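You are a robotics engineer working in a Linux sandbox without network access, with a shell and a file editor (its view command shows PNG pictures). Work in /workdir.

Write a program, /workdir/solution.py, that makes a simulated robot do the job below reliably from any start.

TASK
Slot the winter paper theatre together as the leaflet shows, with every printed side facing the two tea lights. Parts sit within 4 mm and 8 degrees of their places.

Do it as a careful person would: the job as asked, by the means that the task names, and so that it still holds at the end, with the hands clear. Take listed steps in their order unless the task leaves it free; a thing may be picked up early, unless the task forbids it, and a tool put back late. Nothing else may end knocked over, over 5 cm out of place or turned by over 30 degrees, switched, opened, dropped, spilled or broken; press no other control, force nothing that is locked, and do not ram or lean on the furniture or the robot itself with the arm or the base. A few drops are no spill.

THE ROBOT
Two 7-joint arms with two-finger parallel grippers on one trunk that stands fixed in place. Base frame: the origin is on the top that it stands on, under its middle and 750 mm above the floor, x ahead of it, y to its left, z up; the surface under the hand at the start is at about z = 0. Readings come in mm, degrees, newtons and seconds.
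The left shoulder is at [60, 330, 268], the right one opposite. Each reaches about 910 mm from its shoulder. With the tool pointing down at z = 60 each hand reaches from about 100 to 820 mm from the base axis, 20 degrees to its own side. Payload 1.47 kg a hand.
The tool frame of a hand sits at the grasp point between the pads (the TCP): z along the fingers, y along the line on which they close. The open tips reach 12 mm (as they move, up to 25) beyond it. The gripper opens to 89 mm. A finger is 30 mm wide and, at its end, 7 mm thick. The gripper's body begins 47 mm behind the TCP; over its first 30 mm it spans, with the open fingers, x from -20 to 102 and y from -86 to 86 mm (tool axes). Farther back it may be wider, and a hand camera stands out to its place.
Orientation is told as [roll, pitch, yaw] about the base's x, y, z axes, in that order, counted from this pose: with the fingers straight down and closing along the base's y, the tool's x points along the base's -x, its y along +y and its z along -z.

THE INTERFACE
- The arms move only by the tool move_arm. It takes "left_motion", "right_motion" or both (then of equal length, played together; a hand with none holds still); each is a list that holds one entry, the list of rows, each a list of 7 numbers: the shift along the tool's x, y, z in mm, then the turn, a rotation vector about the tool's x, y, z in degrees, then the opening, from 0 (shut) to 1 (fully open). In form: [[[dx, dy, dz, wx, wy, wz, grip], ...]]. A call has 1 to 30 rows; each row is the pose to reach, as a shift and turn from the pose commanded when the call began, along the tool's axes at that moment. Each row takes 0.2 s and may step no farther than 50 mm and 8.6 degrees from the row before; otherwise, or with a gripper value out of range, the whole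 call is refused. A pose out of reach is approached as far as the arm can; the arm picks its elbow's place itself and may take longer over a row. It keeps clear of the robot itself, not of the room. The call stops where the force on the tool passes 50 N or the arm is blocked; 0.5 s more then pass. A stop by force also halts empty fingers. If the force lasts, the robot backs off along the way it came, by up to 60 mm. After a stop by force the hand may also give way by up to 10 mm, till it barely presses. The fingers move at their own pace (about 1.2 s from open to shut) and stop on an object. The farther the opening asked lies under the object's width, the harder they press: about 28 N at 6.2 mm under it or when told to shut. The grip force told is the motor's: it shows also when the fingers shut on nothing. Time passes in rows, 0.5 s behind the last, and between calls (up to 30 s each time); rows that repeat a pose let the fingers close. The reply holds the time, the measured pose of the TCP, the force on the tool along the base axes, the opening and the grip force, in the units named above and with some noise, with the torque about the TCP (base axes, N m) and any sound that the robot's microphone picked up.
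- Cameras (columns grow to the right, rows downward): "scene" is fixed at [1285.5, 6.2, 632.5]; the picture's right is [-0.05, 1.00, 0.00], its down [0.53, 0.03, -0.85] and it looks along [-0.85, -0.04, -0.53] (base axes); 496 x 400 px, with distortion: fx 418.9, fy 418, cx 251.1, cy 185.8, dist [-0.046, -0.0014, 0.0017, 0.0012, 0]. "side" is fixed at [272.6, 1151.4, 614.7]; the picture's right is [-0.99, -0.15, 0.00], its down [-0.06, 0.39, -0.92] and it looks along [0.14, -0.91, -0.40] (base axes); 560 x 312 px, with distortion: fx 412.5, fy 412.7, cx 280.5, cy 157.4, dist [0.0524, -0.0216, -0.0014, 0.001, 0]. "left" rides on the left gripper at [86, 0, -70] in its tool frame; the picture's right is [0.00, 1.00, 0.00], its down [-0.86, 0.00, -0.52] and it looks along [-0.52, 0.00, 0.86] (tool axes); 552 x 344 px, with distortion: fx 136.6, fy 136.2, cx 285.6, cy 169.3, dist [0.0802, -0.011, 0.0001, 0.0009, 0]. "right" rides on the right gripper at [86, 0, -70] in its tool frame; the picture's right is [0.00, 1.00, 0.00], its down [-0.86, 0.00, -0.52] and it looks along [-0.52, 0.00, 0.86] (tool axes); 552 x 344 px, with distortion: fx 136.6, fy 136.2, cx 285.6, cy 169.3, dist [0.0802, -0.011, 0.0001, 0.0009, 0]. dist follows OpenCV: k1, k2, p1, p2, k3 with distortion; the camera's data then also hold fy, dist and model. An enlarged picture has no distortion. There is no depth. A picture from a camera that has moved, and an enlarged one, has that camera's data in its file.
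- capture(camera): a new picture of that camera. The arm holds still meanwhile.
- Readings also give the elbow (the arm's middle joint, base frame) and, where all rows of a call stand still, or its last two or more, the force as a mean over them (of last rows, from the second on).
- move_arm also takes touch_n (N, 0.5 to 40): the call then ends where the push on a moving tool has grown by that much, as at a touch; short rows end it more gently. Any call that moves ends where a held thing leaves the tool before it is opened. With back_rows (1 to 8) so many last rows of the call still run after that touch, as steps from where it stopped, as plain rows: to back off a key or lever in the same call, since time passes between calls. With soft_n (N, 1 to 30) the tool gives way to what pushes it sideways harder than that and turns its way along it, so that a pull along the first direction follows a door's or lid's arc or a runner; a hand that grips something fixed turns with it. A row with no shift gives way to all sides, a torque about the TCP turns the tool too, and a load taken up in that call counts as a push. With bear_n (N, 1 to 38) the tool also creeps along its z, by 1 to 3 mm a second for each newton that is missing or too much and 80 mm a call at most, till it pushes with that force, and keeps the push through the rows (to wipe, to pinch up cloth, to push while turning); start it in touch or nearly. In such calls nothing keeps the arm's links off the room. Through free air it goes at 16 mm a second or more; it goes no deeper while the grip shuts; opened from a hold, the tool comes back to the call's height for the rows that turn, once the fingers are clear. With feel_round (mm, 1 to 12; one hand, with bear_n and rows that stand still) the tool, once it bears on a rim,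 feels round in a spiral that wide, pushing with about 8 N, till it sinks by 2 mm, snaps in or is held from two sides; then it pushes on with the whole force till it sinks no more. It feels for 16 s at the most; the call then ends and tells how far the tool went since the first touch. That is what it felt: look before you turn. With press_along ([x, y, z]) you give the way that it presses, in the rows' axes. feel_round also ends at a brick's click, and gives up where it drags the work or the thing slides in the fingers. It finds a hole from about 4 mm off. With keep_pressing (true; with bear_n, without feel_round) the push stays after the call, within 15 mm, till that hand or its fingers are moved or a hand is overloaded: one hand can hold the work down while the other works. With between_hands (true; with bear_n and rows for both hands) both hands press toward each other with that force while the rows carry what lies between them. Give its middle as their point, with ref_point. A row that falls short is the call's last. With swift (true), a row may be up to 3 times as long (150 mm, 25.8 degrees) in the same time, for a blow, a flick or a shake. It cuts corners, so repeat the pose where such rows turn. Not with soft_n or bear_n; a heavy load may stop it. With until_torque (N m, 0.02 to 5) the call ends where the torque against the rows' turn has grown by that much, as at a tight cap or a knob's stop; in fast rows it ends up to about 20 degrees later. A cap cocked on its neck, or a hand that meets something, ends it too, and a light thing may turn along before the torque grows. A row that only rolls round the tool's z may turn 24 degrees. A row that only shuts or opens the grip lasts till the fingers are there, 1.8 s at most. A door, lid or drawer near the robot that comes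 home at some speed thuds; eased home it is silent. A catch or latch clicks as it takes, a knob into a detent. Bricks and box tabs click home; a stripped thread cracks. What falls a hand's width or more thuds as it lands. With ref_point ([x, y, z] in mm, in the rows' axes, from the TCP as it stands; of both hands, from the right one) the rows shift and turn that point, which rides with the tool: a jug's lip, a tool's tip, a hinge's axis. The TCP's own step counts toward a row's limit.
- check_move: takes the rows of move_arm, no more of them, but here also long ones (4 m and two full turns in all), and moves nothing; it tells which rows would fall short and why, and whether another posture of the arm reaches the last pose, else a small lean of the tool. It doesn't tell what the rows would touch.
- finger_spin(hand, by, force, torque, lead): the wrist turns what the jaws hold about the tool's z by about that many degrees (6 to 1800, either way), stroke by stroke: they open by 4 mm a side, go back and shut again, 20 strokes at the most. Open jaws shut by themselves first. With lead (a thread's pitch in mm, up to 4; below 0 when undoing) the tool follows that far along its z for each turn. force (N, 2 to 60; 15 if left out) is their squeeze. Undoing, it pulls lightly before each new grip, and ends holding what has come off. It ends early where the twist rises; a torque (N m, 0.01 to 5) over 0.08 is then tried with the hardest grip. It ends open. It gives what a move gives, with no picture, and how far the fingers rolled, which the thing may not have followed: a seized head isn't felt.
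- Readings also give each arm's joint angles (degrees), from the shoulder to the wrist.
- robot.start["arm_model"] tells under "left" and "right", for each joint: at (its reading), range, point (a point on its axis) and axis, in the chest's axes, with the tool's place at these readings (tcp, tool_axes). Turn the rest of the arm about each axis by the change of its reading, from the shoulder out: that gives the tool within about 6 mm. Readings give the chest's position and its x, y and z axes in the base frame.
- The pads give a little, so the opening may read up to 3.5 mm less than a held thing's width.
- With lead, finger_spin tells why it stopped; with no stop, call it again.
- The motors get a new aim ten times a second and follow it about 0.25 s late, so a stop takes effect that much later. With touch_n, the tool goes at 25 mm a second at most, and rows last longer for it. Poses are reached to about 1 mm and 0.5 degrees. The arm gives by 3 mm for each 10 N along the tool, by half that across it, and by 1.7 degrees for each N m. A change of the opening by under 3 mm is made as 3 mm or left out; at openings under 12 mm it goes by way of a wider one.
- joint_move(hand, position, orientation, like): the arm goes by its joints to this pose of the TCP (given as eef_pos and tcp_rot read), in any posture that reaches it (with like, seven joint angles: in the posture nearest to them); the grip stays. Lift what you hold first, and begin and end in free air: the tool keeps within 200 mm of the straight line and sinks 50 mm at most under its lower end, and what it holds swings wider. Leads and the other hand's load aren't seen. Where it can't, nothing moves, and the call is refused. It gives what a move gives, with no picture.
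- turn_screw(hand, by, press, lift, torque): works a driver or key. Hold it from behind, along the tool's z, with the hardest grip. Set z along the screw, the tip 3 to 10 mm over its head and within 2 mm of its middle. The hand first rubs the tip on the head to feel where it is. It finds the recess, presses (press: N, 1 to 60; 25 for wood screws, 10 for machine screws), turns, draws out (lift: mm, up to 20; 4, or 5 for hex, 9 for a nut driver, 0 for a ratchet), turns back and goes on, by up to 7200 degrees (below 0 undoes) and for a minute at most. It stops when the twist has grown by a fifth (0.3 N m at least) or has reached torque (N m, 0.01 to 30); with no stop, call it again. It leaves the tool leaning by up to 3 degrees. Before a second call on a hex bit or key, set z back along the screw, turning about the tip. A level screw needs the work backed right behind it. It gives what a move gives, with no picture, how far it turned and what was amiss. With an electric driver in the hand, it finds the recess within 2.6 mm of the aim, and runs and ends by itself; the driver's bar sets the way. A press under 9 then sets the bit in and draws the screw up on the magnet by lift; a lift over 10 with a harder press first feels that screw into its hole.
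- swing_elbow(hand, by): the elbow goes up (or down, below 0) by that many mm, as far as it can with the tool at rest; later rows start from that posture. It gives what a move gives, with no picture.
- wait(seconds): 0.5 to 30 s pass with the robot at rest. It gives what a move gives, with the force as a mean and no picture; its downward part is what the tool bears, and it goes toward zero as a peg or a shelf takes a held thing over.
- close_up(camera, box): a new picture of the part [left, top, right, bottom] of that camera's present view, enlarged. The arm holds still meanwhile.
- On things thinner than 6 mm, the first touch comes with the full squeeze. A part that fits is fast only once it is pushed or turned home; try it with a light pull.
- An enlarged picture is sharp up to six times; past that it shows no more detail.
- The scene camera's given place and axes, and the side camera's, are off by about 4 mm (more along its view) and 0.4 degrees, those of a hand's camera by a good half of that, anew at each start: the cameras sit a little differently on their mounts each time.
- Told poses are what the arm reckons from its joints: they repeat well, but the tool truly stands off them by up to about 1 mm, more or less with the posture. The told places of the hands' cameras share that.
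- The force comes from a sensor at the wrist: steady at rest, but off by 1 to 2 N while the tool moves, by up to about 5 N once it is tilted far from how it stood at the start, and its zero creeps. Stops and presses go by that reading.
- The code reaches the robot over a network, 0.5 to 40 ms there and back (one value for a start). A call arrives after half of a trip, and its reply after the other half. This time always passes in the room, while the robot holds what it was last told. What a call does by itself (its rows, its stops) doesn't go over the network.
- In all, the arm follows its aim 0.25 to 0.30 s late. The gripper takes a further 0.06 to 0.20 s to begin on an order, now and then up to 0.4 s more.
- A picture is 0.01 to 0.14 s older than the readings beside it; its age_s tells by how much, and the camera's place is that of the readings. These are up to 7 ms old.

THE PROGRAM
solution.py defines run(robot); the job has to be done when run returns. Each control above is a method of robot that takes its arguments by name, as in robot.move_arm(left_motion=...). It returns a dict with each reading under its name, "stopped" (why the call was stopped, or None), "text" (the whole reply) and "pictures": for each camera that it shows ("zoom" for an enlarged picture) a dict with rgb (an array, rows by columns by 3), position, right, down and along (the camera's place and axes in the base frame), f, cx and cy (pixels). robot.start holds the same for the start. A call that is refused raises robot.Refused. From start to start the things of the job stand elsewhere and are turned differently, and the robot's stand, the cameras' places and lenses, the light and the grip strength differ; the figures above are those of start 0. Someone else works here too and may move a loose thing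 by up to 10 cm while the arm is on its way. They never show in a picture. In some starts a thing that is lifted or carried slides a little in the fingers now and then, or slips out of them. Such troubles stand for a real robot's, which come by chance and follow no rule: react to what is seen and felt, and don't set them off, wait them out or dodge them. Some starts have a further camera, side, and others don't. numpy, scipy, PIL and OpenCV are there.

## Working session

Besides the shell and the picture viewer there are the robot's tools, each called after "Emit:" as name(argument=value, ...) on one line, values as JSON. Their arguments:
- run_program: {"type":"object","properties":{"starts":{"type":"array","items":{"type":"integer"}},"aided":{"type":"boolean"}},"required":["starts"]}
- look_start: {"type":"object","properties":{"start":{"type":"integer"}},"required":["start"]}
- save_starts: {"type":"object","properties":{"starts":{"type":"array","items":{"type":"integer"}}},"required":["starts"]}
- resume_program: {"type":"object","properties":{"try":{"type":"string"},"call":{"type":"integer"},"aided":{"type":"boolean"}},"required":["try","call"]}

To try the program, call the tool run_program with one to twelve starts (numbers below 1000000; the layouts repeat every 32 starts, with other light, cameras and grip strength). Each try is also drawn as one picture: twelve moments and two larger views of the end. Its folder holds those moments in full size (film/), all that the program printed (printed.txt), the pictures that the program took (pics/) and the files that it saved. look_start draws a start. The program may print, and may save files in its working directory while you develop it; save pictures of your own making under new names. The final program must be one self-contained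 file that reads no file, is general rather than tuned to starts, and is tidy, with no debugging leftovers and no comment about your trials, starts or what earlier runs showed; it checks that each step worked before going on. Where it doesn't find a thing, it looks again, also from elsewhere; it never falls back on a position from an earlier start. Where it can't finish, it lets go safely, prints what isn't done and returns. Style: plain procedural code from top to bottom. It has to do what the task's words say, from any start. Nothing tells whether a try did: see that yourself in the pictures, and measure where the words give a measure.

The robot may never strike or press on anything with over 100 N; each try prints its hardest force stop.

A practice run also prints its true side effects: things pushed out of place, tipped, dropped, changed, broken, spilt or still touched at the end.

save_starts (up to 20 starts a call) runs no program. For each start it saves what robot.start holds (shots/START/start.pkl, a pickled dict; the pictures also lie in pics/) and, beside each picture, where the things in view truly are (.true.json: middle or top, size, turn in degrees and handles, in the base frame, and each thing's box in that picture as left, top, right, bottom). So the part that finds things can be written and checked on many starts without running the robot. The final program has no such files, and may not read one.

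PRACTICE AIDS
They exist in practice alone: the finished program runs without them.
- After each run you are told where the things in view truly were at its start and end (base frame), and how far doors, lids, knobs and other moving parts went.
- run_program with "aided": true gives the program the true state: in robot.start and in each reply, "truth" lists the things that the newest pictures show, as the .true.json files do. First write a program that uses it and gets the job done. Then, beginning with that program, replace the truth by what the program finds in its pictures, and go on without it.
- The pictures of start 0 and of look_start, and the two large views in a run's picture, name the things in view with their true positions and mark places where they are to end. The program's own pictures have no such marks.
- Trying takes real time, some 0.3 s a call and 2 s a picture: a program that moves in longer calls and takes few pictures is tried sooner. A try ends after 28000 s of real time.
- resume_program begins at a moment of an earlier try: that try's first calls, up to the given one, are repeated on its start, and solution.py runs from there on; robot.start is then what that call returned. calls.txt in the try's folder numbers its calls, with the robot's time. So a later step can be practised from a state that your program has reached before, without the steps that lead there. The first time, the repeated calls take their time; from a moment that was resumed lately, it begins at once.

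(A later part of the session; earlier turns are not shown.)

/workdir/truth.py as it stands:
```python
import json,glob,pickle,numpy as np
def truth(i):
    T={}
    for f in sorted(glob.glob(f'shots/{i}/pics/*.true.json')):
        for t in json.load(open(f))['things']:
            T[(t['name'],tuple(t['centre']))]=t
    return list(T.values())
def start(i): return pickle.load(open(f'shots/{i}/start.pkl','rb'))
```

```bash
cd /workdir && cat src/50_move.py src/55_see.py
```

```text
# ---------------------------------------------------------------- what is known of the table, and moving over it

# Filled by run(): the robot and its last reading, the arms and cameras, each hand's opening and load, the pose of
# each loose thing, and for each part the name of the thing that it stands on, with its pose on that thing.
state = {}


def call(control, **arguments):
    reply = getattr(state["robot"], control)(**arguments)
    if "left_eef_pos" in reply:
        state["reading"] = reply
    return reply


def tool_pose(hand):
    roll, pitch, yaw = state["reading"][hand + "_tcp_rot"]
    return pose(*state["reading"][hand + "_eef_pos"], yaw, pitch, roll) @ DOWN


def grip_width(hand):
    return state["reading"][hand + "_grip_width"]


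def raised(frame, by):
    return pose(z=by) @ frame


def part_boxes(name, frame):
    if name in LIGHTS:
        return [box(frame @ pose(yaw=yaw), (-17.2, 17.2), (-7.5, 7.5), (0, 17)) for yaw in (0, 45, 90, 135)] + [
            box(frame, (-4, 4), (-4, 4), (17, 35))]
    return [card_box(name, frame)]


def part_pose(name):
    support, local = state["parts"][name]
    return (tool_pose(support) if support in HANDS else state["poses"][support]) @ local


def fixed_boxes():
    """The leaflet and the pole between the arms."""
    return [box(state["poses"]["leaflet"] @ LEAFLET_LEAN, (-212, 212), (-2, 3), (0, 300)),
            box(np.eye(4), (-45, 45), (-45, 45), (0, 700))]


def standing_boxes(without=None):
    """The parts that stand on the table, in a rack or on the stage."""
    return [each for name, (support, _) in state["parts"].items() if name != without and support not in HANDS
            for each in part_boxes(name, part_pose(name))]


def low_boxes():
    """The table, the stage and the racks."""
    poses = state["poses"]
    return [box(np.eye(4), (-999, 1999), (-1999, 1999), (-99, 0)), box(poses["stage"], (-95, 95), (-100, 100), (0, 18)),
            box(poses["figure rack"], *FIGURE_TRAY, (0, 7))] + [
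        box(poses[rack], (x - half_x, x + half_x), (y - half_y, y + half_y), (0, 13))
        for rack in PLATES for x, y, half_x, half_y in PLATES[rack]]


def held_boxes(hand, tool):
    return [each for name, (support, local) in state["parts"].items() if support == hand
            for each in part_boxes(name, tool @ local)]


def comfort(hand, tools, width, rise=0, own=(), name=None):
    """For each tool pose, the least clearance on the way straight down to it from `rise` higher; below 0 where it
    is out of reach or touches something. Only the fingers may be close to the boxes `own` of the part in hand."""
    arm, heights = state["arms"][hand], np.linspace(0, rise, 3 if rise else 1)
    joints, room = solve_joints(arm, [raised(tool, height) for tool in tools for height in heights])
    scores = np.minimum(2 * room, arm_gaps(arm, joints, fixed_boxes())).reshape(len(tools), -1).min(1)
    fixed, loose = fixed_boxes(), standing_boxes(name) + low_boxes()
    for i in np.flatnonzero(scores > -5):
        for height in heights:
            boxes = hand_boxes(raised(tools[i], height), width)
            finger_gap = box_gap(boxes[4:], loose)
            scores[i] = min(scores[i], box_gap(boxes, fixed) - 5, 4 * box_gap(boxes[:4], loose + list(own)),
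                            99 if finger_gap > 0.8 else finger_gap - 10)
    return scores


def route_clearance(hand, route):
    """The least clearance of arm, hand and load while the joints go straight from posture to posture."""
    arm = state["arms"][hand]
    joints = np.concatenate([np.linspace(start, end, 2 + int(np.abs(end - start).max() / 5))
                             for start, end in zip(route[:-1], route[1:])])
    boxes = fixed_boxes() + standing_boxes() + low_boxes()
    return min(arm_gaps(arm, joints, fixed_boxes()).min(),
               *(box_gap(hand_boxes(tool, grip_width(hand)) + held_boxes(hand, tool), boxes)
                 for tool in forward(arm, joints)[0]))


def joint_move(hand, joints, tool):
    call("joint_move", hand=hand, position=tool[:3, 3].tolist(), like=joints.tolist(),
         orientation=Rotation.from_matrix((tool @ DOWN)[:3, :3]).as_euler("xyz", degrees=True).tolist())


def travel(hand, target):
    """Takes the hand through free air to the target, as high as it takes to keep clear; tells if it got there."""
    arm = state["arms"][hand]
    goal = solve_joints(arm, [target])[0][0]
    for _ in range(3):
        start = np.array(state["reading"][hand + "_joint angles"], float)
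        wanted = min(20, route_clearance(hand, [start, start]) - 3, route_clearance(hand, [goal, goal]) - 3)
        routes = [[start, goal]] if abs(goal[0] - start[0]) < 50 else []
        for lift in np.outer((0, 8, 16, 28, 42), (0, -1, 0, 0, 0, 1, 0)):
            routes.append([start, (start + goal) / 2 + lift, goal])
            routes.append([start, start + lift, (start + goal) / 2 + lift, goal + lift, goal])
        for route in routes:
            if route_clearance(hand, route) < wanted:
                continue
            try:
                for joints in route[1:-1]:
                    joint_move(hand, joints, forward(arm, joints[None])[0][0])
                joint_move(hand, goal, target)
            except state["robot"].Refused as refusal:
                print("   refused", refusal)  # debug
                if np.abs(state["reading"][hand + "_joint angles"] - start).max() < 2:
                    continue
            break
        call("wait", seconds=0.8)
        if norm(untwist(inv(tool_pose(hand)) @ target)) < 6:
            return True
    return False


def glide(hand, target, step=25, **options):
    """Moves the tool straight to the target, `step` mm a row; tells why it stopped short, if it did."""
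    while True:
        way = untwist(inv(tool_pose(hand)) @ target)
        count = int(np.ceil(max(norm(way[:3]) / step, norm(way[3:]) / 5, 1)))
        rows = [[*(way * min(i / count, 1)).tolist(), state["grips"][hand]] for i in range(1, min(count + 1, 29) + 1)]
        stopped = call("move_arm", **{hand + "_motion": [rows]}, **options)["stopped"]
        if stopped or count <= 29:
            return stopped


def set_grip(hand, width):
    state["grips"][hand] = float(np.clip((width + 1.6) / 92.8, 0, 1)) if width else 0.0
    call("move_arm", **{hand + "_motion": [[[0, 0, 0, 0, 0, 0, state["grips"][hand]]] * 3]})


def park(hand):
    side = np.sign(state["arms"][hand]["point"][0, 1])
    target = pose(330, 540 * side, 390, 180) @ DOWN
    return norm(tool_pose(hand)[:3, 3] - target[:3, 3]) < 20 or travel(hand, target)


def bring(hand, target):
    """Gets the other hand out of the way, then this one to the target."""
    return park(HANDS[hand == "left"]) and travel(hand, target)


# ---------------------------------------------------------------- looking

def whole_view(camera, tool=None):
    """What the camera takes in as it stands now, or with its hand at `tool`, without a new picture."""
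    view = state["cameras"][camera]
    if camera in HANDS:
        return {**view, "pose": (tool_pose(camera) if tool is None else tool) @ view["pose"]}
    return view


def look(camera, points):
    """A picture of that camera, enlarged to what holds the points."""
    whole = whole_view(camera)
    size = np.array(whole["rgb"].shape[1::-1])
    pixels = np.clip(np.c_[project(whole, points)], 0, size)
    half = np.clip(np.ptp(pixels, axis=0) / 2 + 3, size[0] / 12, size / 2)
    middle = np.clip((pixels.min(0) + pixels.max(0)) / 2, half, size - half)
    corners = np.r_[middle - half, middle + half].astype(int).tolist()
    view = as_view(call("close_up", camera=camera, box=corners)["pictures"]["zoom"])
    view["pose"] = view["pose"] @ state["corrections"].get(camera, np.eye(4))
    return view


def around(frame, reach):
    return at(frame, ring(reach, 15, 16))


def shown(view, points, tools, without=None):
    """Which of the points the view shows, past the parts and the hands at these tool poses."""
    blockers = fixed_boxes() + standing_boxes(without)
    for hand, tool in tools.items():
        boxes = hand_boxes(tool, grip_width(hand))
        blockers += boxes[:3] + boxes[4:] + held_boxes(hand, tool)
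    return in_view(view, points) & ~hidden(view["pose"][:3, 3], points, blockers)


def visible(view, frame, edges, without=None):
    return edges[shown(view, at(frame, edges[:, 0]), {hand: tool_pose(hand) for hand in HANDS}, without)]


def outlooks(hands, points, height, turns=range(-150, 180, 30), aside=(0, 0)):
    """Hands and tool poses from which to look down on the points, the fullest and most comfortable views first."""
    middle, found = points.mean(0)[:2] + aside, []
    for hand in hands:
        bearing = np.degrees(np.arctan2(*(middle - state["arms"][hand]["point"][0, :2])[::-1]))
        options = [(pose(*middle, height + up, bearing) @ pose(-back, yaw=180 + turn) @ DOWN @ pose(-50), back + up)
                   for back in (0, 60, 120, 200, 280) for up in (0, 70) for turn in turns]
        for (tool, cost), room in zip(options, comfort(hand, [tool for tool, _ in options], 30)):
            if room > 15:
                share = shown(whole_view(hand, tool), points, {hand: tool}).mean()
                found.append((cost + 4 * max(0, 40 - room) - 500 * share, hand, tool))
    return [(hand, tool) for _, hand, tool in sorted(found, key=lambda option: option[0])]


def views_from_above(points, height=360):
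    """Yields views of the points from up to three places, by a hand that holds something or else by either."""
    hands = [support for support, _ in state["parts"].values() if support in HANDS] or HANDS
    for hand, tool in outlooks(hands, points, height)[:21:7]:
        if bring(hand, tool):
            yield look(hand, points)


def views_from_all_sides(spot, reach, turn=0):
    """Views of what lies within `reach` of the spot: from three sides by the hands, and by the scene camera."""
    points, views = around(pose(*spot[:2]), reach), []
    for aside in at(pose(yaw=turn), ring(170, 0, 3))[:, :2]:
        views += islice((look(hand, np.r_[points, points + [0, 0, 90]])
                         for hand, tool in outlooks(HANDS, points, 330, aside=aside)[:9:3] if bring(hand, tool)), 1)
    for hand in HANDS:
        park(hand)
    return views + [look("scene", np.r_[points, points + [0, 0, 90]])]


def views_from_afar():
    """Yields whole views of the table from the fixed cameras, then from the hands' cameras."""
    for camera in sorted(state["cameras"], key=lambda name: (name in HANDS, name)):
        yield as_view(call("capture", camera=camera)["pictures"][camera])


# ---------------------------------------------------------------- the stage, the racks and the leaflet

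def rim_edges(view, thing):
    """The edges round the stage, or round a rack's plates, that the view should show."""
    frame = state["poses"][thing]
    eye = at(inv(frame), view["pose"][:3, 3])
    if thing == "stage":
        return visible(view, frame, plate_edges(eye, 0, 0, 18, 0, 95.2, 100.3, WARMER / 10))
    return visible(view, frame, np.concatenate([plate_edges(eye, x, y, 13, 5, half_x, half_y, -WARMER / 20)
                                                for x, y, half_x, half_y in PLATES[thing]]))


def thing_edges(view, thing):
    """A thing's rim, and on the stage the empty slots too."""
    slots = [rectangle(*card["on_stage"][:2, 3], 17, card["foot"] / 2 + 0.15, 1.75, BRIGHTER / 25)
             for name, card in CARDS.items()
             if thing == "stage" and card["on_stage"][2, 3] < 18 and state["parts"][name][0] != "stage"]
    return np.concatenate([rim_edges(view, thing)] + [visible(view, state["poses"][thing], slot) for slot in slots])


def measure(view, thing, reach):
    """Refines the pose of the stage or a rack from a hand's view; tells if the view bore it out."""
    poses = state["poses"]
    before = poses[thing]
    for each_reach in (reach, 2):
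        edges = thing_edges(view, thing)
        if len(edges) >= 30:
            poses[thing], _ = search_edges(view, poses[thing], edges, each_reach, each_reach / 3)
    edges, rim = thing_edges(view, thing), rim_edges(view, thing)
    if len(rim) >= 30:
        poses[thing] = fit_edges(view, poses[thing], edges, (9, 9, 0.6, 1e-3, 1e-3, 5), 0)
        support = min(borne_out(view, poses[thing], rim), borne_out(view, poses[thing], edges))
        print("   measure", thing, untwist(inv(before) @ poses[thing])[[0, 1, 2, 5]].round(2), "z", poses[thing][2, 3].round(2), round(support, 2), len(rim), len(edges))  # debug
        draw(view, poses[thing], edges)  # debug
        if support >= 0.5:
            return True
    poses[thing] = before
    return False


def guess(view, thing, near=pose(400), reach=720, step=16):
    """A thing's pose as its colours suggest it, and how well they fit."""
    marks = MARKS[thing] + [NIGHT_SKY_MARK] * (thing == "panel rack" == state["parts"]["night sky"][0])
    taken = [state["poses"]["figure rack"]] if thing == "panel rack" else []
    return find_by_colour(view, marks, near, reach, taken, step=step)


def recognise(view, thing, reach):
    """Finds the stage or a rack anew within `reach` of where it was, by its colours and then by its edges."""
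    poses = state["poses"]
    before = poses[thing]
    rough, score = guess(view, thing, before, reach, 12)
    print("   recognise", thing, untwist(inv(before) @ rough)[[0, 1, 5]].round(), round(score, 2))  # debug
    options = []
    for turn in range(0, 360, 90 if thing == "stage" else 360):
        poses[thing] = rough @ pose(yaw=turn)
        edges = thing_edges(view, thing)
        options += [search_edges(view, poses[thing], edges, 14, 5)] if len(edges) >= 30 else []
    if options:
        poses[thing] = max(options, key=lambda option: option[1])[0]
        if measure(view, thing, 3):
            return True
    poses[thing] = before
    return False


def search(thing, reach):
    """Looks for the stage or a rack from above, first where it was, then where the other cameras suggest."""
    if any(recognise(view, thing, reach) for view in views_from_above(around(state["poses"][thing], 130 + reach))):
        return True
    for far_view in views_from_afar():
        state["poses"][thing], _ = guess(far_view, thing)
        if any(recognise(view, thing, 72) for view in views_from_above(around(state["poses"][thing], 200))):
            return True
    return False


def measure_leaflet():
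    """Refines the leaflet's pose by its outline, since the arms pass close to it; tells if that showed."""
    poses = state["poses"]
    corners = at(LEAFLET_LEAN, [(-210, 0, 0), (210, 0, 0), (210, 0, 297), (-210, 0, 297), (-210, 0, 0)])
    edges = outline(corners, -BRIGHTER / 6, 6, -LEAFLET_LEAN[:3, 1])
    for view in views_from_above(at(poses["leaflet"] @ LEAFLET_LEAN, grid(span(240, 120), [-30], [-20, 150, 310])), 400):
        frame, score = guess(view, "leaflet", poses["leaflet"], 56, 8)
        frame, edge_share = search_edges(view, frame, edges[in_view(view, at(frame, edges[:, 0]))], 21, 5, 3.5)
        keep("leaflet", view); draw(view, frame, edges)  # debug
        print("leaflet", frame[:2, 3].round(), round(yaw_of(frame)), round(score, 2), round(edge_share, 2))  # debug
        if score > 0.45 and edge_share > 0.4:
            poses["leaflet"] = frame
            return True
    return False


def calibrate(hand):
    """Finds how the camera truly sits on the hand, from views of the stage with the wrist turned."""
    spots = [spot @ pose(50) for _, spot in outlooks([hand], around(state["poses"]["stage"], 50), 220, [0])]
    rounds = ([spot @ pose(yaw=turn) for turn in span(150, 75)] + [spot @ pose(-40, 50, -20, 150)] for spot in spots)
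    sightings = []
    for tool in next((tools for tools in rounds if comfort(hand, tools, 30).min() >= 15), []):
        if bring(hand, tool):
            view = look(hand, around(state["poses"]["stage"], 145))
            if measure(view, "stage", 12):
                stage, edges = state["poses"]["stage"], thing_edges(view, "stage")
                offsets, seen = edge_offsets(view, stage, edges, 1.2)
                rays = at(inv(view["pose"]) @ stage, edges[:, 0] + offsets[:, None] * edges[:, 1])
                sightings.append((view["pose"], rays[seen], edges[seen]))
    if len(sightings) < 3:
        return
    stage, correction = state["poses"]["stage"], np.eye(4)
    for _ in range(4):
        slopes, offsets = [], []
        for camera, rays, edges in sightings:
            view = {"pose": camera @ correction}
            eye, seen_at = at(inv(stage), view["pose"][:3, 3]), at(inv(stage) @ view["pose"], rays)
            on_stage = eye + (seen_at - eye) * ((edges[:, 0, 2] - eye[2]) / (seen_at[:, 2] - eye[2]))[:, None]
            offsets.append(((on_stage - edges[:, 0]) * edges[:, 1]).sum(1))
            slopes.append(np.c_[offset_slopes(view, stage, edges, stage),
                                -offset_slopes(view, stage, edges, view["pose"])])
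        expected = np.r_[0, 0, -stage[2, 3], 0, 0, 0, -untwist(correction)]
        change = solve_robustly(np.concatenate(slopes), np.concatenate(offsets), expected,
                                [99, 99, 0.1, 1e-3, 1e-3, 99, 2, 2, 4, 0.3, 0.3, 0.3], 0.5)
        stage, correction = stage @ twist(change[:6]), correction @ twist(change[6:])
    print("calibrated", hand, untwist(correction).round(2), np.array([np.median(np.abs(o)) for o in offsets]))  # debug
    state["poses"]["stage"], state["corrections"][hand] = stage, correction


def calibrate_scene():
    """Finds where the scene camera truly is, from how it shows the stage and the racks."""
    for hand in HANDS:
        park(hand)
    known = {thing: state["poses"][thing] for thing in ("stage", *PLATES)}
    views = {thing: look("scene", around(frame, 180)) for thing, frame in known.items()}
    correction = np.eye(4)
    for reach in (24, 12, 3):
        seen, true = [], []
        for thing, view in views.items():
            if measure({**view, "pose": view["pose"] @ correction}, thing, reach):
                seen += [*at(inv(view["pose"] @ correction) @ state["poses"][thing], ring(90, 15, 4))]
                true += [*at(inv(view["pose"]) @ known[thing], ring(90, 15, 4))]
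            state["poses"][thing] = known[thing]

        def misses(six):
            expected = at(inv(twist(six)), true)
            across = np.cross(expected, seen) / norm(seen, axis=1, keepdims=True)
            return np.r_[across.ravel(), six / [10, 10, 30, 1, 1, 1]]

        if seen:
            correction = twist(least_squares(misses, np.zeros(6)).x)
            print("scene", untwist(correction).round(2), len(seen), np.abs(misses(untwist(correction))[:-6]).max().round(2))  # debug
    state["corrections"]["scene"] = correction


# ---------------------------------------------------------------- the tea lights

def light_height(frame):
    """The height of what a tea light there stands on: the tray or the table."""
    x, y, _ = at(inv(state["poses"]["figure rack"]), frame[:3, 3])
    (left, right), (front, back) = FIGURE_TRAY
    return 5 if left < x < right and front < y < back else 0


def spot_light(view, name, middle, reach):
    """Looks for a tea light other than the one already known, and notes where it stands; tells if it shows."""
    others = [part_pose(other) for other in LIGHTS if other in state["parts"] and other != name]
    frame, score = find_by_colour(view, MARKS["tea light"], pose(*middle[:2, 3], 3), reach, others, 30, 3, [0])
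    print("   light", name, frame[:3, 3].round(), round(score, 2))  # debug
    if score > 0.4:
        state["poses"][name], state["parts"][name] = pose(*frame[:2, 3], light_height(frame)), (name, np.eye(4))
    return score > 0.4


def search_light(name):
    """Looks for a tea light round the figures' tray, then round the stage and the other tray."""
    for thing in ("figure rack", "stage", "panel rack"):
        middle = state["poses"][thing] @ pose(15, -30)
        if any(spot_light(view, name, middle, 330) for view in views_from_above(around(middle, 260))):
            return True
    return False


def measure_light(view, name):
    """Refines the pose of a tea light that stands loose, by the rim of its top; tells if the view bore it out."""
    frame, rim = state["poses"][name], ring(18.4, 16.7, 48)
    edges = visible(view, frame, outline(np.r_[rim, rim[:1]], -np.array([0.4, 1, -0.4]) / 8), name)
    if len(edges) < 20:
        return False
    frame, _ = search_edges(view, frame, edges, 10, 0)
    frame = fit_edges(view, frame, edges, (9, 9, 0.3, 1e-3, 1e-3, 1e-3), light_height(frame))
    print("   measure", name, (frame - state["poses"][name])[:3, 3].round(2), round(borne_out(view, frame, edges), 2), len(edges))  # debug
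    draw(view, frame, edges)  # debug
    if borne_out(view, frame, edges) < 0.4:
        return False
    state["poses"][name] = frame
    return True


def survey():
    """Finds the leaflet, the stage, the racks and the tea lights, and sets the hands' cameras right."""
    for hand in HANDS:
        glide(hand, raised(tool_pose(hand), 400 - tool_pose(hand)[2, 3]))
        set_grip(hand, 20)
    for view in views_from_afar():
        for thing in ("leaflet", "stage", "figure rack", "panel rack"):
            state["poses"][thing], score = guess(view, thing)
            print(thing, state["poses"][thing][:2, 3].round(), round(yaw_of(state["poses"][thing])), round(score, 2))  # debug
        if measure_leaflet():
            break
    else:
        raise Unfinished("the leaflet cannot be found")
    for thing in ("panel rack", "figure rack", "stage"):
        if not search(thing, 72):
            raise Unfinished(f"the {thing} cannot be found")
    for hand in HANDS:
        calibrate(hand)
    calibrate_scene()
    for name in LIGHTS:
        search_light(name)
```

```bash
cd /workdir && cat src/60_job.py dev/debug.py dev/lib.py dev/mkres.py dev/x6.py
```

```text
# ---------------------------------------------------------------- choosing how to hold a part

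def finger_pose(x, height, yaw, tilt, width, slide=0):
    """The tool's pose in a part's frame, with the lowest corner of the finger tips at that height."""
    lift = 15.5 * abs(np.sin(np.radians(tilt)))
    return pose(x, 0, height + lift, yaw) @ pose(slide, pitch=tilt) @ pose(z=tip_reach(width)) @ DOWN


def grasps_of(name):
    """The ways to hold the part, as the tool's poses in the part's frame, and a cost for each. The sleigh and the
    tea lights belong so close to the curtain that the hand leans away from it, with the jaws closing along it."""
    grip = PARTS[name]["grip"]
    if name in LIGHTS:
        ways = [(finger_pose(0, grip, 90, tilt, 37, slide), abs(tilt + 20) / 5)
                for tilt, slide in ((-15, -6), (-20, -4), (-28, 0), (-36, 3), (-45, 5))]
    elif name == "sleigh":
        along_its_ends = pose(1, 0, 25, pitch=-10) @ pose(z=-25)
        ways = [(along_its_ends @ finger_pose(0, grip, 90, tilt, 39, slide), abs(tilt + 20) / 3)
                for tilt, slide in ((-15, -4), (-20, 0), (-26, 2), (-34, 4))]
    else:
        ways = [(finger_pose(x, grip, yaw, tilt, 3), abs(tilt) / 3 + abs(x) / 8)
                for yaw in ([0] if name in COMBS else [0, 180]) for x in (span(25, 25) if name in PANELS else [0])
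                for tilt in (span(14, 7) if name in COMBS else span(30, 10))]
    return [grasp for grasp, _ in ways], np.array([cost for _, cost in ways])


def turns_of(name):
    """The turns that leave the part looking the same."""
    return [pose(yaw=turn) for turn in range(0, 360, 20 if name in LIGHTS else 180 if name in COMBS else 360)]


def rise_over(support, frame):
    """How far a part at `frame` must rise to pass over what stands on that support."""
    tops = [each[2, 3] + each[3, 2] for name, (stands_on, _) in state["parts"].items() if stands_on == support
            for each in part_boxes(name, part_pose(name))]
    return max(60, max(tops, default=0) + 18 - frame[2, 3])


def rooms_at(name, place, hands, grasps):
    """For each hand, grasp and turn of the part, the clearance on the way straight down to it at that place."""
    frame = state["poses"][place[0]] @ place[1]
    tools = [frame @ turn @ grasp for grasp in grasps for turn in turns_of(name)]
    return np.reshape([comfort(hand, tools, PARTS[name]["jaws"][0], rise_over(place[0], frame),
                               part_boxes(name, frame), name) for hand in hands], (len(hands), len(grasps), -1))


def resting_places(name):
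    """The free places in the racks where the part can be set down to be taken up otherwise."""
    free = [card for other, card in CARDS.items() if other == name or state["parts"][other][0] == "stage"]
    if name in LIGHTS:
        return [(card["rack"], raised(card["in_rack"], 8)) for card in free]
    return [(card["rack"], card["in_rack"] @ pose(yaw=turn)) for card in free for turn in (0, 180)
            if card["foot"] >= CARDS[name]["foot"]]


def merits(taking, placing, costs):
    """For each hand and grasp, how well it suits both ends of a carry; 0 or less where it does not."""
    room = np.minimum(taking.max(2), placing.max(2))
    return np.where(room > 0, (np.minimum(room, 28) + np.minimum(room, 80) / 100) * (1 - costs / 28), room)


def plan(name):
    """How to carry the part next: the merit, the hand, the grasp, the part's turn where it stands, and the place to
    carry it to. That is its place on the stage or, where no one grasp serves, a resting place."""
    grasps, costs = grasps_of(name)
    goal = "stage", PARTS[name]["on_stage"]
    taking, placing = (rooms_at(name, place, HANDS, grasps) for place in (state["parts"][name], goal))
    first_leg = merits(taking, placing, costs)
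    best = first_leg.max(), first_leg, goal
    for rest in resting_places(name) if best[0] < 7 < min(taking.max(), placing.max()) * 2 else []:
        resting = rooms_at(name, rest, HANDS, grasps)
        first_leg = merits(taking, resting, costs)
        merit = min(first_leg.max(), merits(resting, placing, costs).max()) / 2
        best = (merit, first_leg, rest) if merit > max(best[0], 0) else best
    hand, grasp = np.unravel_index(best[1].argmax(), best[1].shape)
    return best[0], HANDS[hand], grasps[grasp], turns_of(name)[taking[hand, grasp].argmax()], best[2]


# ---------------------------------------------------------------- handling one part

def still_there(hand, thing, reach):
    """Measures the thing afresh from where the hand is; tells if it is within `reach` of where it was."""
    if thing in LIGHTS:
        return (state["parts"][thing][0] == hand
                or measure_light(look(hand, around(state["poses"][thing], 36)), thing))
    middle = state["poses"][thing] @ pose(40 * (thing == "panel rack"))
    return measure(look(hand, around(middle, 150)), thing, reach)


def approach(hand, support, local, rise, near):
    """Brings the tool to `near` above its pose `local` on the support, by way of `rise` above it. Where the support
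    is not as it was, the hand goes up again and looks for it, and this tells False."""
    def target(height):
        return raised(state["poses"][support] @ local, height)

    if not bring(hand, target(rise)):
        raise Unfinished(f"the way to the {support} is not clear")
    if still_there(hand, support, 8):
        stopped = glide(hand, target(near + 10), 5, touch_n=6)
        if still_there(hand, support, 6) and not stopped:
            glide(hand, target(near), 5)
            return True
        glide(hand, raised(tool_pose(hand), (target(rise) - tool_pose(hand))[2, 3]))
    if not (search_light(support) if support in LIGHTS else search(support, 120)):
        raise Unfinished(f"the {support} cannot be found")
    return False


def holds(hand, name):
    return grip_width(hand) > PARTS[name]["jaws"][1] + 1.3


def take(name, hand, grasp):
    """Takes the part up from where it stands; tells if the hand holds it."""
    part, (support, local) = PARTS[name], state["parts"][name]
    rise = rise_over(support, part_pose(name))
    set_grip(hand, part["jaws"][0])
    if not approach(hand, support, local @ grasp, rise, part["height"] - part["grip"] + 4):
        return False
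    if not glide(hand, part_pose(name) @ grasp, 4, touch_n=6):
        set_grip(hand, part["jaws"][1])
        print("   gripped", untwist(inv(part_pose(name) @ grasp) @ tool_pose(hand)).round(1), grip_width(hand), state["reading"][hand + "_finger_force"])  # debug
        if holds(hand, name):
            # The jaws centre the part between them and turn a card flat to their pads.
            miss = untwist(inv(tool_pose(hand)) @ part_pose(name) @ grasp)
            state["parts"][name] = (hand, twist(miss * [1, 0, 1, 0, 1, 0]) @ inv(grasp))
        else:
            set_grip(hand, part["jaws"][0])
    glide(hand, raised(tool_pose(hand), 14), 3)
    glide(hand, raised(tool_pose(hand), rise - 14))
    tell(hand, name, "lifted")  # debug
    if state["parts"][name][0] == hand and not holds(hand, name): raise Unfinished(f"the {name} has fallen at lift")  # debug
    return state["parts"][name][0] == hand


def measure_in_hand(hand, name):
    """Corrects how the sleigh lies in the jaws, by the edges of its tab and runner."""
    face = pose(y=-1.5, roll=90)
    edges = np.concatenate([outline(line, np.array([1, 0, 0]) / 20, 1.5) for line in (
        [(-18, 12, 0), (-10, 12, 0), (-10, 2, 0)], [(-8, 0, 0), (8, 0, 0)], [(10, 2, 0), (10, 12, 0), (16, 12, 0)])])
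    view = look(hand, at(part_pose(name), grid([-30, 30], [0], [-15, 40])))
    frame, _ = search_edges(view, part_pose(name) @ face, edges, 8, 12)
    frame = fit_edges(view, frame, edges, (9, 9, 1e-3, 1e-3, 1e-3, 9))
    print("   in hand", untwist(inv(part_pose(name)) @ frame @ inv(face)).round(1), round(borne_out(view, frame, edges), 2)); draw(view, frame, edges)  # debug
    if borne_out(view, frame, edges) > 0.5:
        state["parts"][name] = (hand, inv(tool_pose(hand)) @ frame @ inv(face))


def lower(hand, seat, sink):
    """Lowers the held part to its seat, and bears lightly on it where it catches; tells if it got there."""
    if glide(hand, raised(seat, -1.5), 1, touch_n=3.5) and 1.5 < (tool_pose(hand) - seat)[2, 3]:
        call("move_arm", **{hand + "_motion": [[[0, 0, 0, 0, 0, 0, state["grips"][hand]]] * 14]}, bear_n=4,
             press_along=(-tool_pose(hand)[2, :3]).tolist())
        print("   bore")  # debug
    print("   lowered", untwist(inv(seat) @ tool_pose(hand)).round(1), "short", round((tool_pose(hand) - seat)[2, 3], 1), state["reading"][hand + "_wrist_force"])  # debug
    return (tool_pose(hand) - seat)[2, 3] < 0.6 * sink


def trial_shifts(name, support):
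    """The shifts (x, y) from its place at which a part is tried, one after the other."""
    if support == "stage" and name == COMBS[0]:
        return (0, 5), (2, 5), (-2, 5)
    if support == "stage" and PARTS[name]["on_stage"][2, 3] > 100:
        return (0, 0), (0, 3), (0, -3), (2, 0), (-2, 0), (0, 5), (0, -5)
    return (0, 0), (0, 1.8), (0, -1.8), (2.5, 0), (-2.5, 0)


def put(name, support, local):
    """Sets the held part into that place and lets go; tells if it sits there."""
    (hand, held), part = state["parts"][name], PARTS[name]
    rise = rise_over(support, state["poses"][support] @ local)
    shifts = trial_shifts(name, support)
    for _ in range(4):
        rooms = rooms_at(name, (support, local), [hand], [inv(held)])[0, 0]
        if rooms.max() < -3:
            return False
        local = local @ turns_of(name)[rooms.argmax()]
        if approach(hand, support, pose(*shifts[0]) @ local @ inv(held), rise, part["sink"] + 5):
            break
    else:
        return False
    tell(hand, name, "near"); own(hand, name, "near")  # debug
    for shift in shifts:
        if not holds(hand, name):
            raise Unfinished(f"the {name} has fallen")
        if name == "sleigh":
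            measure_in_hand(hand, name)
        seat = state["poses"][support] @ pose(*shift) @ local @ inv(state["parts"][name][1])
        if shift != shifts[0] or name == "sleigh":
            glide(hand, raised(seat, part["sink"] + 5), 5)
        if lower(hand, seat, part["sink"]) and holds(hand, name):
            break
        tell(hand, name, "stuck")  # debug
        glide(hand, raised(seat, part["sink"] + 5), 3)
    else:
        glide(hand, raised(seat, rise))
        return False
    backward = state["poses"][support][:3, 1]
    if local[2, 3] > 100 and shift[1]:
        glide(hand, pose(*backward * -shift[1]) @ tool_pose(hand), 1)
    set_grip(hand, part["jaws"][2])
    state["parts"][name] = (support, local)
    if support == "stage" and name in PANELS:
        glide(hand, pose(*backward * 10) @ tool_pose(hand), 1)
    glide(hand, raised(tool_pose(hand), 30), 8)
    glide(hand, raised(tool_pose(hand), rise - 30))
    tell(hand, name, "placed"); leans()  # debug
    return True


def lean_back(name):
    """Tips a standing panel to the back of its slot's play."""
    for _ in range(3):
        _, hand, grasp, _, _ = plan(name)
        rise = rise_over("stage", part_pose(name))
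        set_grip(hand, 22)
        if approach(hand, "stage", state["parts"][name][1] @ raised(grasp, 10), rise, 14):
            if not glide(hand, raised(part_pose(name) @ grasp, 10), 2, touch_n=4):
                set_grip(hand, 14)
                glide(hand, pose(*state["poses"]["stage"][:3, 1] * 10.5) @ tool_pose(hand), 1)
            glide(hand, raised(tool_pose(hand), 20), 8)
            glide(hand, raised(tool_pose(hand), rise - 30))
            return


def install(name):
    """Brings the part from where it stands to its place on the stage."""
    if name not in state["parts"] and not search_light(name):
        raise Unfinished(f"the {name} cannot be found")
    for _ in range(6):
        merit, hand, grasp, turn, place = plan(name)
        print(name, hand, "merit", round(merit), "grasp", untwist(grasp @ DOWN).round(), "to", place[0], place[1][:2, 3])  # debug
        if merit <= -3:
            raise Unfinished(f"no hand reaches both the {name} and its place")
        origin = state["parts"][name] = state["parts"][name][0], state["parts"][name][1] @ turn
        if take(name, hand, grasp) and not put(name, *place):
            if not put(name, *origin):
                break
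            for panel in PANELS if name == COMBS[0] else []:
                lean_back(panel)
        if state["parts"][name][0] == "stage":
            return
    raise Unfinished(f"the {name} does not go into its place")


def run(robot):
    start = robot.start
    state.update(robot=robot, reading=start, poses={}, corrections={}, grips=dict.fromkeys(HANDS, 1.0),
                 parts={name: (card["rack"], card["in_rack"]) for name, card in CARDS.items()},
                 cameras={name: as_view(picture) for name, picture in start["pictures"].items()},
                 arms={hand: {"chest": np.array(start["chest position"], float),
                              **{key: np.array(value, float) for key, value in start["arm_model"][hand].items()}}
                       for hand in HANDS})
    for hand in HANDS:
        state["cameras"][hand]["pose"] = inv(tool_pose(hand)) @ state["cameras"][hand]["pose"]
    try:
        survey()
        for name in PARTS:
            checkpoint(name)  # debug
            soft_install(name)  # debug
            continue  # debug
            install(name)
        outcome = "done"
    except Unfinished as reason:
        outcome = f"Not done: {reason}"
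    for hand in HANDS:
        park(hand)
    print(outcome)
    finale()  # debug


import pickle as _pk, time as _time
np.set_printoptions(precision=2, suppress=True, linewidth=200)
_OFF = {"deer": np.array([-2, 0, 0]), "fox": np.array([3.3, 0, 0]), "sleigh": np.array([1.3, 0, 0])}
_N = [0]; _call = call; _CALLS = [0]; _TRUTH = {}
_NAMES = {"cottage": "cottage", "deer": "deer", "fox": "fox", "snowman": "snowman", "sleigh": "sleigh", "night sky": "night sky", "hill": "hill", "forest": "forest", "icicles": "icicle", "curtain": "curtain", "first comb": "comb", "second comb": "comb", "moon crest": "moon", "star crest": "star", "first tea light": "light", "second tea light": "light"}
def call(control, **a):
    _CALLS[0] += 1
    r = _call(control, **a)
    if r.get("stopped") and "as much as was asked" not in str(r["stopped"]): print("   STOP", control, r["stopped"])
    if r.get("sound") or "sound" in r.get("text", ""): print("   SOUND", [l for l in r["text"].splitlines() if "sound" in l])
    if "truth" in r: _TRUTH["last"] = r["truth"]
    return r
def draw(view, frame, edges, tag=""):
    im = np.clip(view["rgb"], 0, 255).astype(np.uint8).copy()
    for u, v in zip(*project(view, at(frame, edges[:, 0]))):
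        if abs(u) < 3000 and abs(v) < 3000: cv2.circle(im, (int(round(u * 8)), int(round(v * 8))), 5, (255, 0, 0), -1, cv2.LINE_AA, 3)
    cv2.imwrite(f"fit{_CALLS[0]:04d}{tag}.jpg", im[..., ::-1])
def tell(hand, name, tag):
    if "truth" not in state["robot"].start and not _TRUTH: return
    F = part_pose(name); h = 35 if name in LIGHTS else CARDS[name]["height"]; c = at(F, [0, 0, h / 2])
    view = look("scene", at(F, grid([-90, 90], [-90, 90], [-20, h + 30])))
    if tag in ("near", "stuck", "lifted"): keep(f"{name}_scene_{tag}", view, hand=hand, name=name)
    L = [t for t in _TRUTH.get("last", []) if _NAMES[name] in t["name"]]
    if not L: print("   [", tag, "not in truth ] w", grip_width(hand), "call", _CALLS[0]); return
    t = min(L, key=lambda t: norm(t["centre"] - c))
    print("   [", tag, at(inv(F), t["centre"]).round(1) - [0, 0, h / 2] - _OFF.get(name, 0), "yaw", round((t["yaw"] - yaw_of(F) + 180) % 360 - 180), "tilt", t["tilt"], "] w", grip_width(hand), "call", _CALLS[0])
def checkpoint(name):
    print("==", name, "call", _CALLS[0], "t", state["reading"]["clock"])
    _pk.dump({k: v for k, v in state.items() if k not in ("robot", "reading")} | {"cameras": {k: {**v, "rgb": v["rgb"].astype(np.uint8)[..., :1] * 0} for k, v in state["cameras"].items()}}, open(f"state_{name.replace(' ', '_')}.pkl", "wb"))

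def _stage_truth():
    look("scene", at(state["poses"]["stage"], grid([-110, 110], [-110, 110], [0, 170])))
    T = _TRUTH.get("last", []); s = [t for t in T if "stage" in t["name"]]
    if not s: return {}
    F = pose(*s[0]["centre"][:2], 0, yaw_of(state["poses"]["stage"])); out = {}
    for n in PARTS:
        if state["parts"].get(n, ("",))[0] in ("stage",) + HANDS:
            c = at(PARTS[n]["on_stage"], [0, 0, (35 if n in LIGHTS else CARDS[n]["height"]) / 2]); L = [t for t in T if _NAMES[n] in t["name"]]
            if L:
                t = min(L, key=lambda t: norm(at(inv(F), t["centre"]) - c)); out[n] = (at(inv(F), t["centre"]) - c - _OFF.get(n, 0), t["tilt"], (t["yaw"] - s[0]["yaw"] + 180) % 360 - 180)
    return out
def leans():
    if not _TRUTH: return
    print("   leans", " ".join(f"{n.replace(' ', '')[:6]}:{d[1]:.1f}/{t}" for n, (d, t, _) in _stage_truth().items() if n in list(PARTS)[4:13]))
def finale():
    if not _TRUTH: return
    T = _stage_truth(); bad = {n: (d.round(1).tolist(), t, y) for n, (d, t, y) in T.items() if n != "moon crest" and (norm(d) > 2.5 or t > 3 or (n in CARDS and n not in COMBS and abs(y) > 3))}
    print("FINALE t", state["reading"]["clock"], "calls", _CALLS[0], "seen", len(T), "worst", round(max([norm(d) for d, _, _ in T.values()], default=0), 1), "odd", bad, _FAILS,)
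_PICS = []
def keep(tag, view, **more):
    _pk.dump(dict(tag=tag, view={**view, "rgb": cv2.imencode(".png", view["rgb"].astype(np.uint8))[1]}, state={k: state[k] for k in ("poses", "parts", "grips", "corrections")}, reading={k: v for k, v in state["reading"].items() if k not in ("pictures", "truth")}, truth=_TRUTH.get("last"), **more), open(f"v{_CALLS[0]:04d}_{tag.replace(' ', '_')}.pkl", "wb"))
def own(hand, name, tag):
    F = part_pose(name); w = 22 if name in LIGHTS else CARDS[name]["width"] / 2; h = 35 if name in LIGHTS else CARDS[name]["height"]
    keep(f"{name}_{tag}", look(hand, at(F, grid([-w - 8, w + 8], [-10, 10], [-10, h]))), hand=hand, name=name)
_measure = measure
def measure(view, thing, reach):
    keep("m_" + thing, view); return _measure(view, thing, reach)

_FAILS = []
def soft_install(name):
  for _ in range(3):
    origin = state["parts"].get(name)
    try: install(name); return
    except Unfinished as e:
        print("UNFINISHED", e); _FAILS.append(str(e))
        if "fallen" not in str(e) and "no hand" not in str(e): raise
        if "no hand" in str(e): return
        hand = state["parts"][name][0]; state["parts"][name] = origin; glide(hand, raised(tool_pose(hand), 120)); park(hand)
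        F = part_pose(name); keep(f"{name}_fallen", look("scene", around(F, 200)), name=name); h = PARTS[name]["height"]
        L = [t for t in _TRUTH.get("last", []) if _NAMES[name] in t["name"]]
        print("   fallen at", [(at(inv(F), t["centre"]).round() - [0, 0, h / 2], t["yaw"] - round(yaw_of(F)), t["tilt"]) for t in L])
        if not any(t["tilt"] < 8 and norm(at(inv(F), t["centre"]) - [0, 0, h / 2]) < 6 for t in L) and name not in LIGHTS: return
import glob,re,sys,pickle,time
sys.path.insert(0,'/workdir')
exec(''.join(open(f).read() for f in sorted(glob.glob('/workdir/src/*.py'))))
from truth import truth,start
np.set_printoptions(precision=2,suppress=True,linewidth=200)
def tru(i):
    L=truth(i); T={t['name']:t for t in L}; fr=lambda n:pose(*T[n]['centre'][:2],0,T[n]['yaw'])
    return {'stage':fr('theatre stage'),'figure rack':fr('card cottage')@pose(35,23.5),'panel rack':fr('forest panel')@pose(0,-40),'lights':[np.array(t['centre'])-[0,0,17.5] for t in L if 'light' in t['name']]}
def diff(A,B): d=inv(A)@B; return np.r_[d[:2,3],yaw_of(d)]
def wr(n,im): cv2.imwrite('/workdir/v/'+n,np.clip(im,0,255).astype(np.uint8)[...,::-1])
def mont(ims,cols):
    h=max(i.shape[0] for i in ims); w=max(i.shape[1] for i in ims); rows=(len(ims)+cols-1)//cols
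    M=np.zeros((rows*h,cols*w,3),np.uint8)
    for k,i in enumerate(ims): r,c=divmod(k,cols); M[r*h:r*h+i.shape[0],c*w:c*w+i.shape[1]]=np.clip(i,0,255)
    return M
def dots(im,view,P,col,r=1):
    for u,v in zip(*project(view,P)):
        if abs(u)<3000 and abs(v)<3000: cv2.circle(im,(int(round(u*8)),int(round(v*8))),int(r*8),col,-1,cv2.LINE_AA,3)
def loadv(f,apply=True):
    d=pickle.load(open(f,'rb')); v=d['view']
    if v['rgb'].ndim<3: v['rgb']=cv2.imdecode(v['rgb'],1)
    v['rgb']=v['rgb'].astype(np.float32)
    if apply:
        if state.get('_run')!=f.rsplit('/',1)[0]:
            g=sorted(glob.glob(f.rsplit('/',1)[0]+'/state_*.pkl'))
            if g: state.update(pickle.load(open(g[0],'rb')),_run=f.rsplit('/',1)[0])
        state.update(d['state'],reading=d['reading'])
    return d,v
def draw(*a,**k): pass
keep=tell=own=leans=draw
"""usage: mkres.py run_dir view_pkl_or_state extra.py -> solution.py resuming with that state"""
import sys,pickle,base64,glob,subprocess
run,src,extra=sys.argv[1:4]
S=pickle.load(open(sorted(glob.glob(f'runs/{run}/state_*.pkl'))[0],'rb'))
d=pickle.load(open(glob.glob(f'runs/{run}/{src}*')[0],'rb')); S.update(d.get('state',d) if 'view' in d else d)
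pickle.dump(S,open('/workdir/dev/resume_state.pkl','wb'))
import zlib
b=base64.b64encode(zlib.compress(pickle.dumps(S))).decode()
t=''.join(open(f).read() for f in sorted(glob.glob('src/*.py')))+open('dev/debug.py').read()
t+=f'\nimport base64 as _b,zlib as _z\ndef restore(robot):\n    state.update(_pk.loads(_z.decompress(_b.b64decode("{b}"))),robot=robot); call("wait",seconds=0.5)\n'+open(extra).read()
open('solution.py','w').write(t); print(len(t))

def still_there(hand, thing, reach):
    measure(look(hand, around(state["poses"][thing] @ pose(40 * (thing == "panel rack")), 150)), thing, reach); return True
def tell(*a): pass
leans = own = draw = tell
_keep = keep
def keep(tag, *a, **k):
    if tag.startswith("drop"): _keep(tag, *a, **k)
def run(robot):
    start = robot.start
    state.update(robot=robot, reading=start, poses={}, corrections={}, grips=dict.fromkeys(HANDS, 1.0),
                 parts={name: (card["rack"], card["in_rack"]) for name, card in CARDS.items()},
                 cameras={name: as_view(picture) for name, picture in start["pictures"].items()},
                 arms={hand: {"chest": np.array(start["chest position"], float), **{key: np.array(value, float) for key, value in start["arm_model"][hand].items()}} for hand in HANDS})
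    for hand in HANDS: state["cameras"][hand]["pose"] = inv(tool_pose(hand)) @ state["cameras"][hand]["pose"]
    survey(); P = state["poses"]; checkpoint("a"); P["gone"] = pose(0, 0, -500)
    rng = np.random.default_rng(int(abs(start["left_eef_pos"][0] * 10)))
    for name in CARDS:
        try:
            if name == "sleigh": CARDS[name]["jaws"] = (20, 0, 14); g = [finger_pose(0, 20, yaw, 0, 3) for yaw in (0, 180)]; r = rooms_at(name, state["parts"][name], HANDS, g)[..., 0]; h, k = np.unravel_index(r.argmax(), r.shape); hand, grasp, turn, place = HANDS[h], g[k], np.eye(4), None
            else: merit, hand, grasp, turn, place = plan(name)
            state["parts"][name] = state["parts"][name][0], state["parts"][name][1] @ turn
            origin = part_pose(name)
            if not take(name, hand, grasp): state["parts"][name] = ("gone", np.eye(4)); continue
            if name in list(CARDS)[:9] and rng.random() < 0.25 and place[0] == "stage" and put(name, *place): continue
            if rng.random() < 0.45:
                glide(hand, pose(*origin[:3, 1] * rng.choice([-1, 1]) * rng.uniform(3, 8), 0) @ raised(origin @ grasp, rng.uniform(30, 90)), touch_n=5)
            else:
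                goal = P["stage"] @ CARDS[name]["on_stage"] @ grasp; t = rng.uniform(0.25, 1.0); now = tool_pose(hand)
                mid = pose(*((goal - now)[:2, 3] * t), max(0, 190 + CARDS[name]["grip"] * (name in PANELS) - now[2, 3]) * (name not in list(CARDS)[:4])) @ now @ pose(yaw=rng.uniform(-30, 30))
                bring(hand, mid)
            set_grip(hand, 40)
        except Unfinished as e: print(e)
        spot = part_pose(name)[:3, 3]; state["parts"][name] = ("gone", np.eye(4)); glide(hand, raised(tool_pose(hand), 100)); set_grip(hand, 20)
        views = views_from_all_sides(spot, 170, rng.uniform(0, 120))
        _pk.dump(dict(name=name, spot=spot, views=[{**v, "rgb": cv2.imencode(".png", v["rgb"].astype(np.uint8))[1]} for v in views], state={k: state[k] for k in ("poses", "parts", "grips", "corrections")}, truth=_TRUTH.get("last")), open(f"drop{_CALLS[0]:04d}_{name.replace(' ', '_')}.pkl", "wb"))
        print("DROP", name, len(views), _CALLS[0])
    checkpoint("z"); print("\n" * 5 + "." * 0)
_print = print; _LOG = open("log.txt", "w")
def print(*a, **k):
    _print(*a, **k, file=_LOG, flush=True)
    if a and str(a[0]).startswith(("scene", "DROP")): _print(*a)
```

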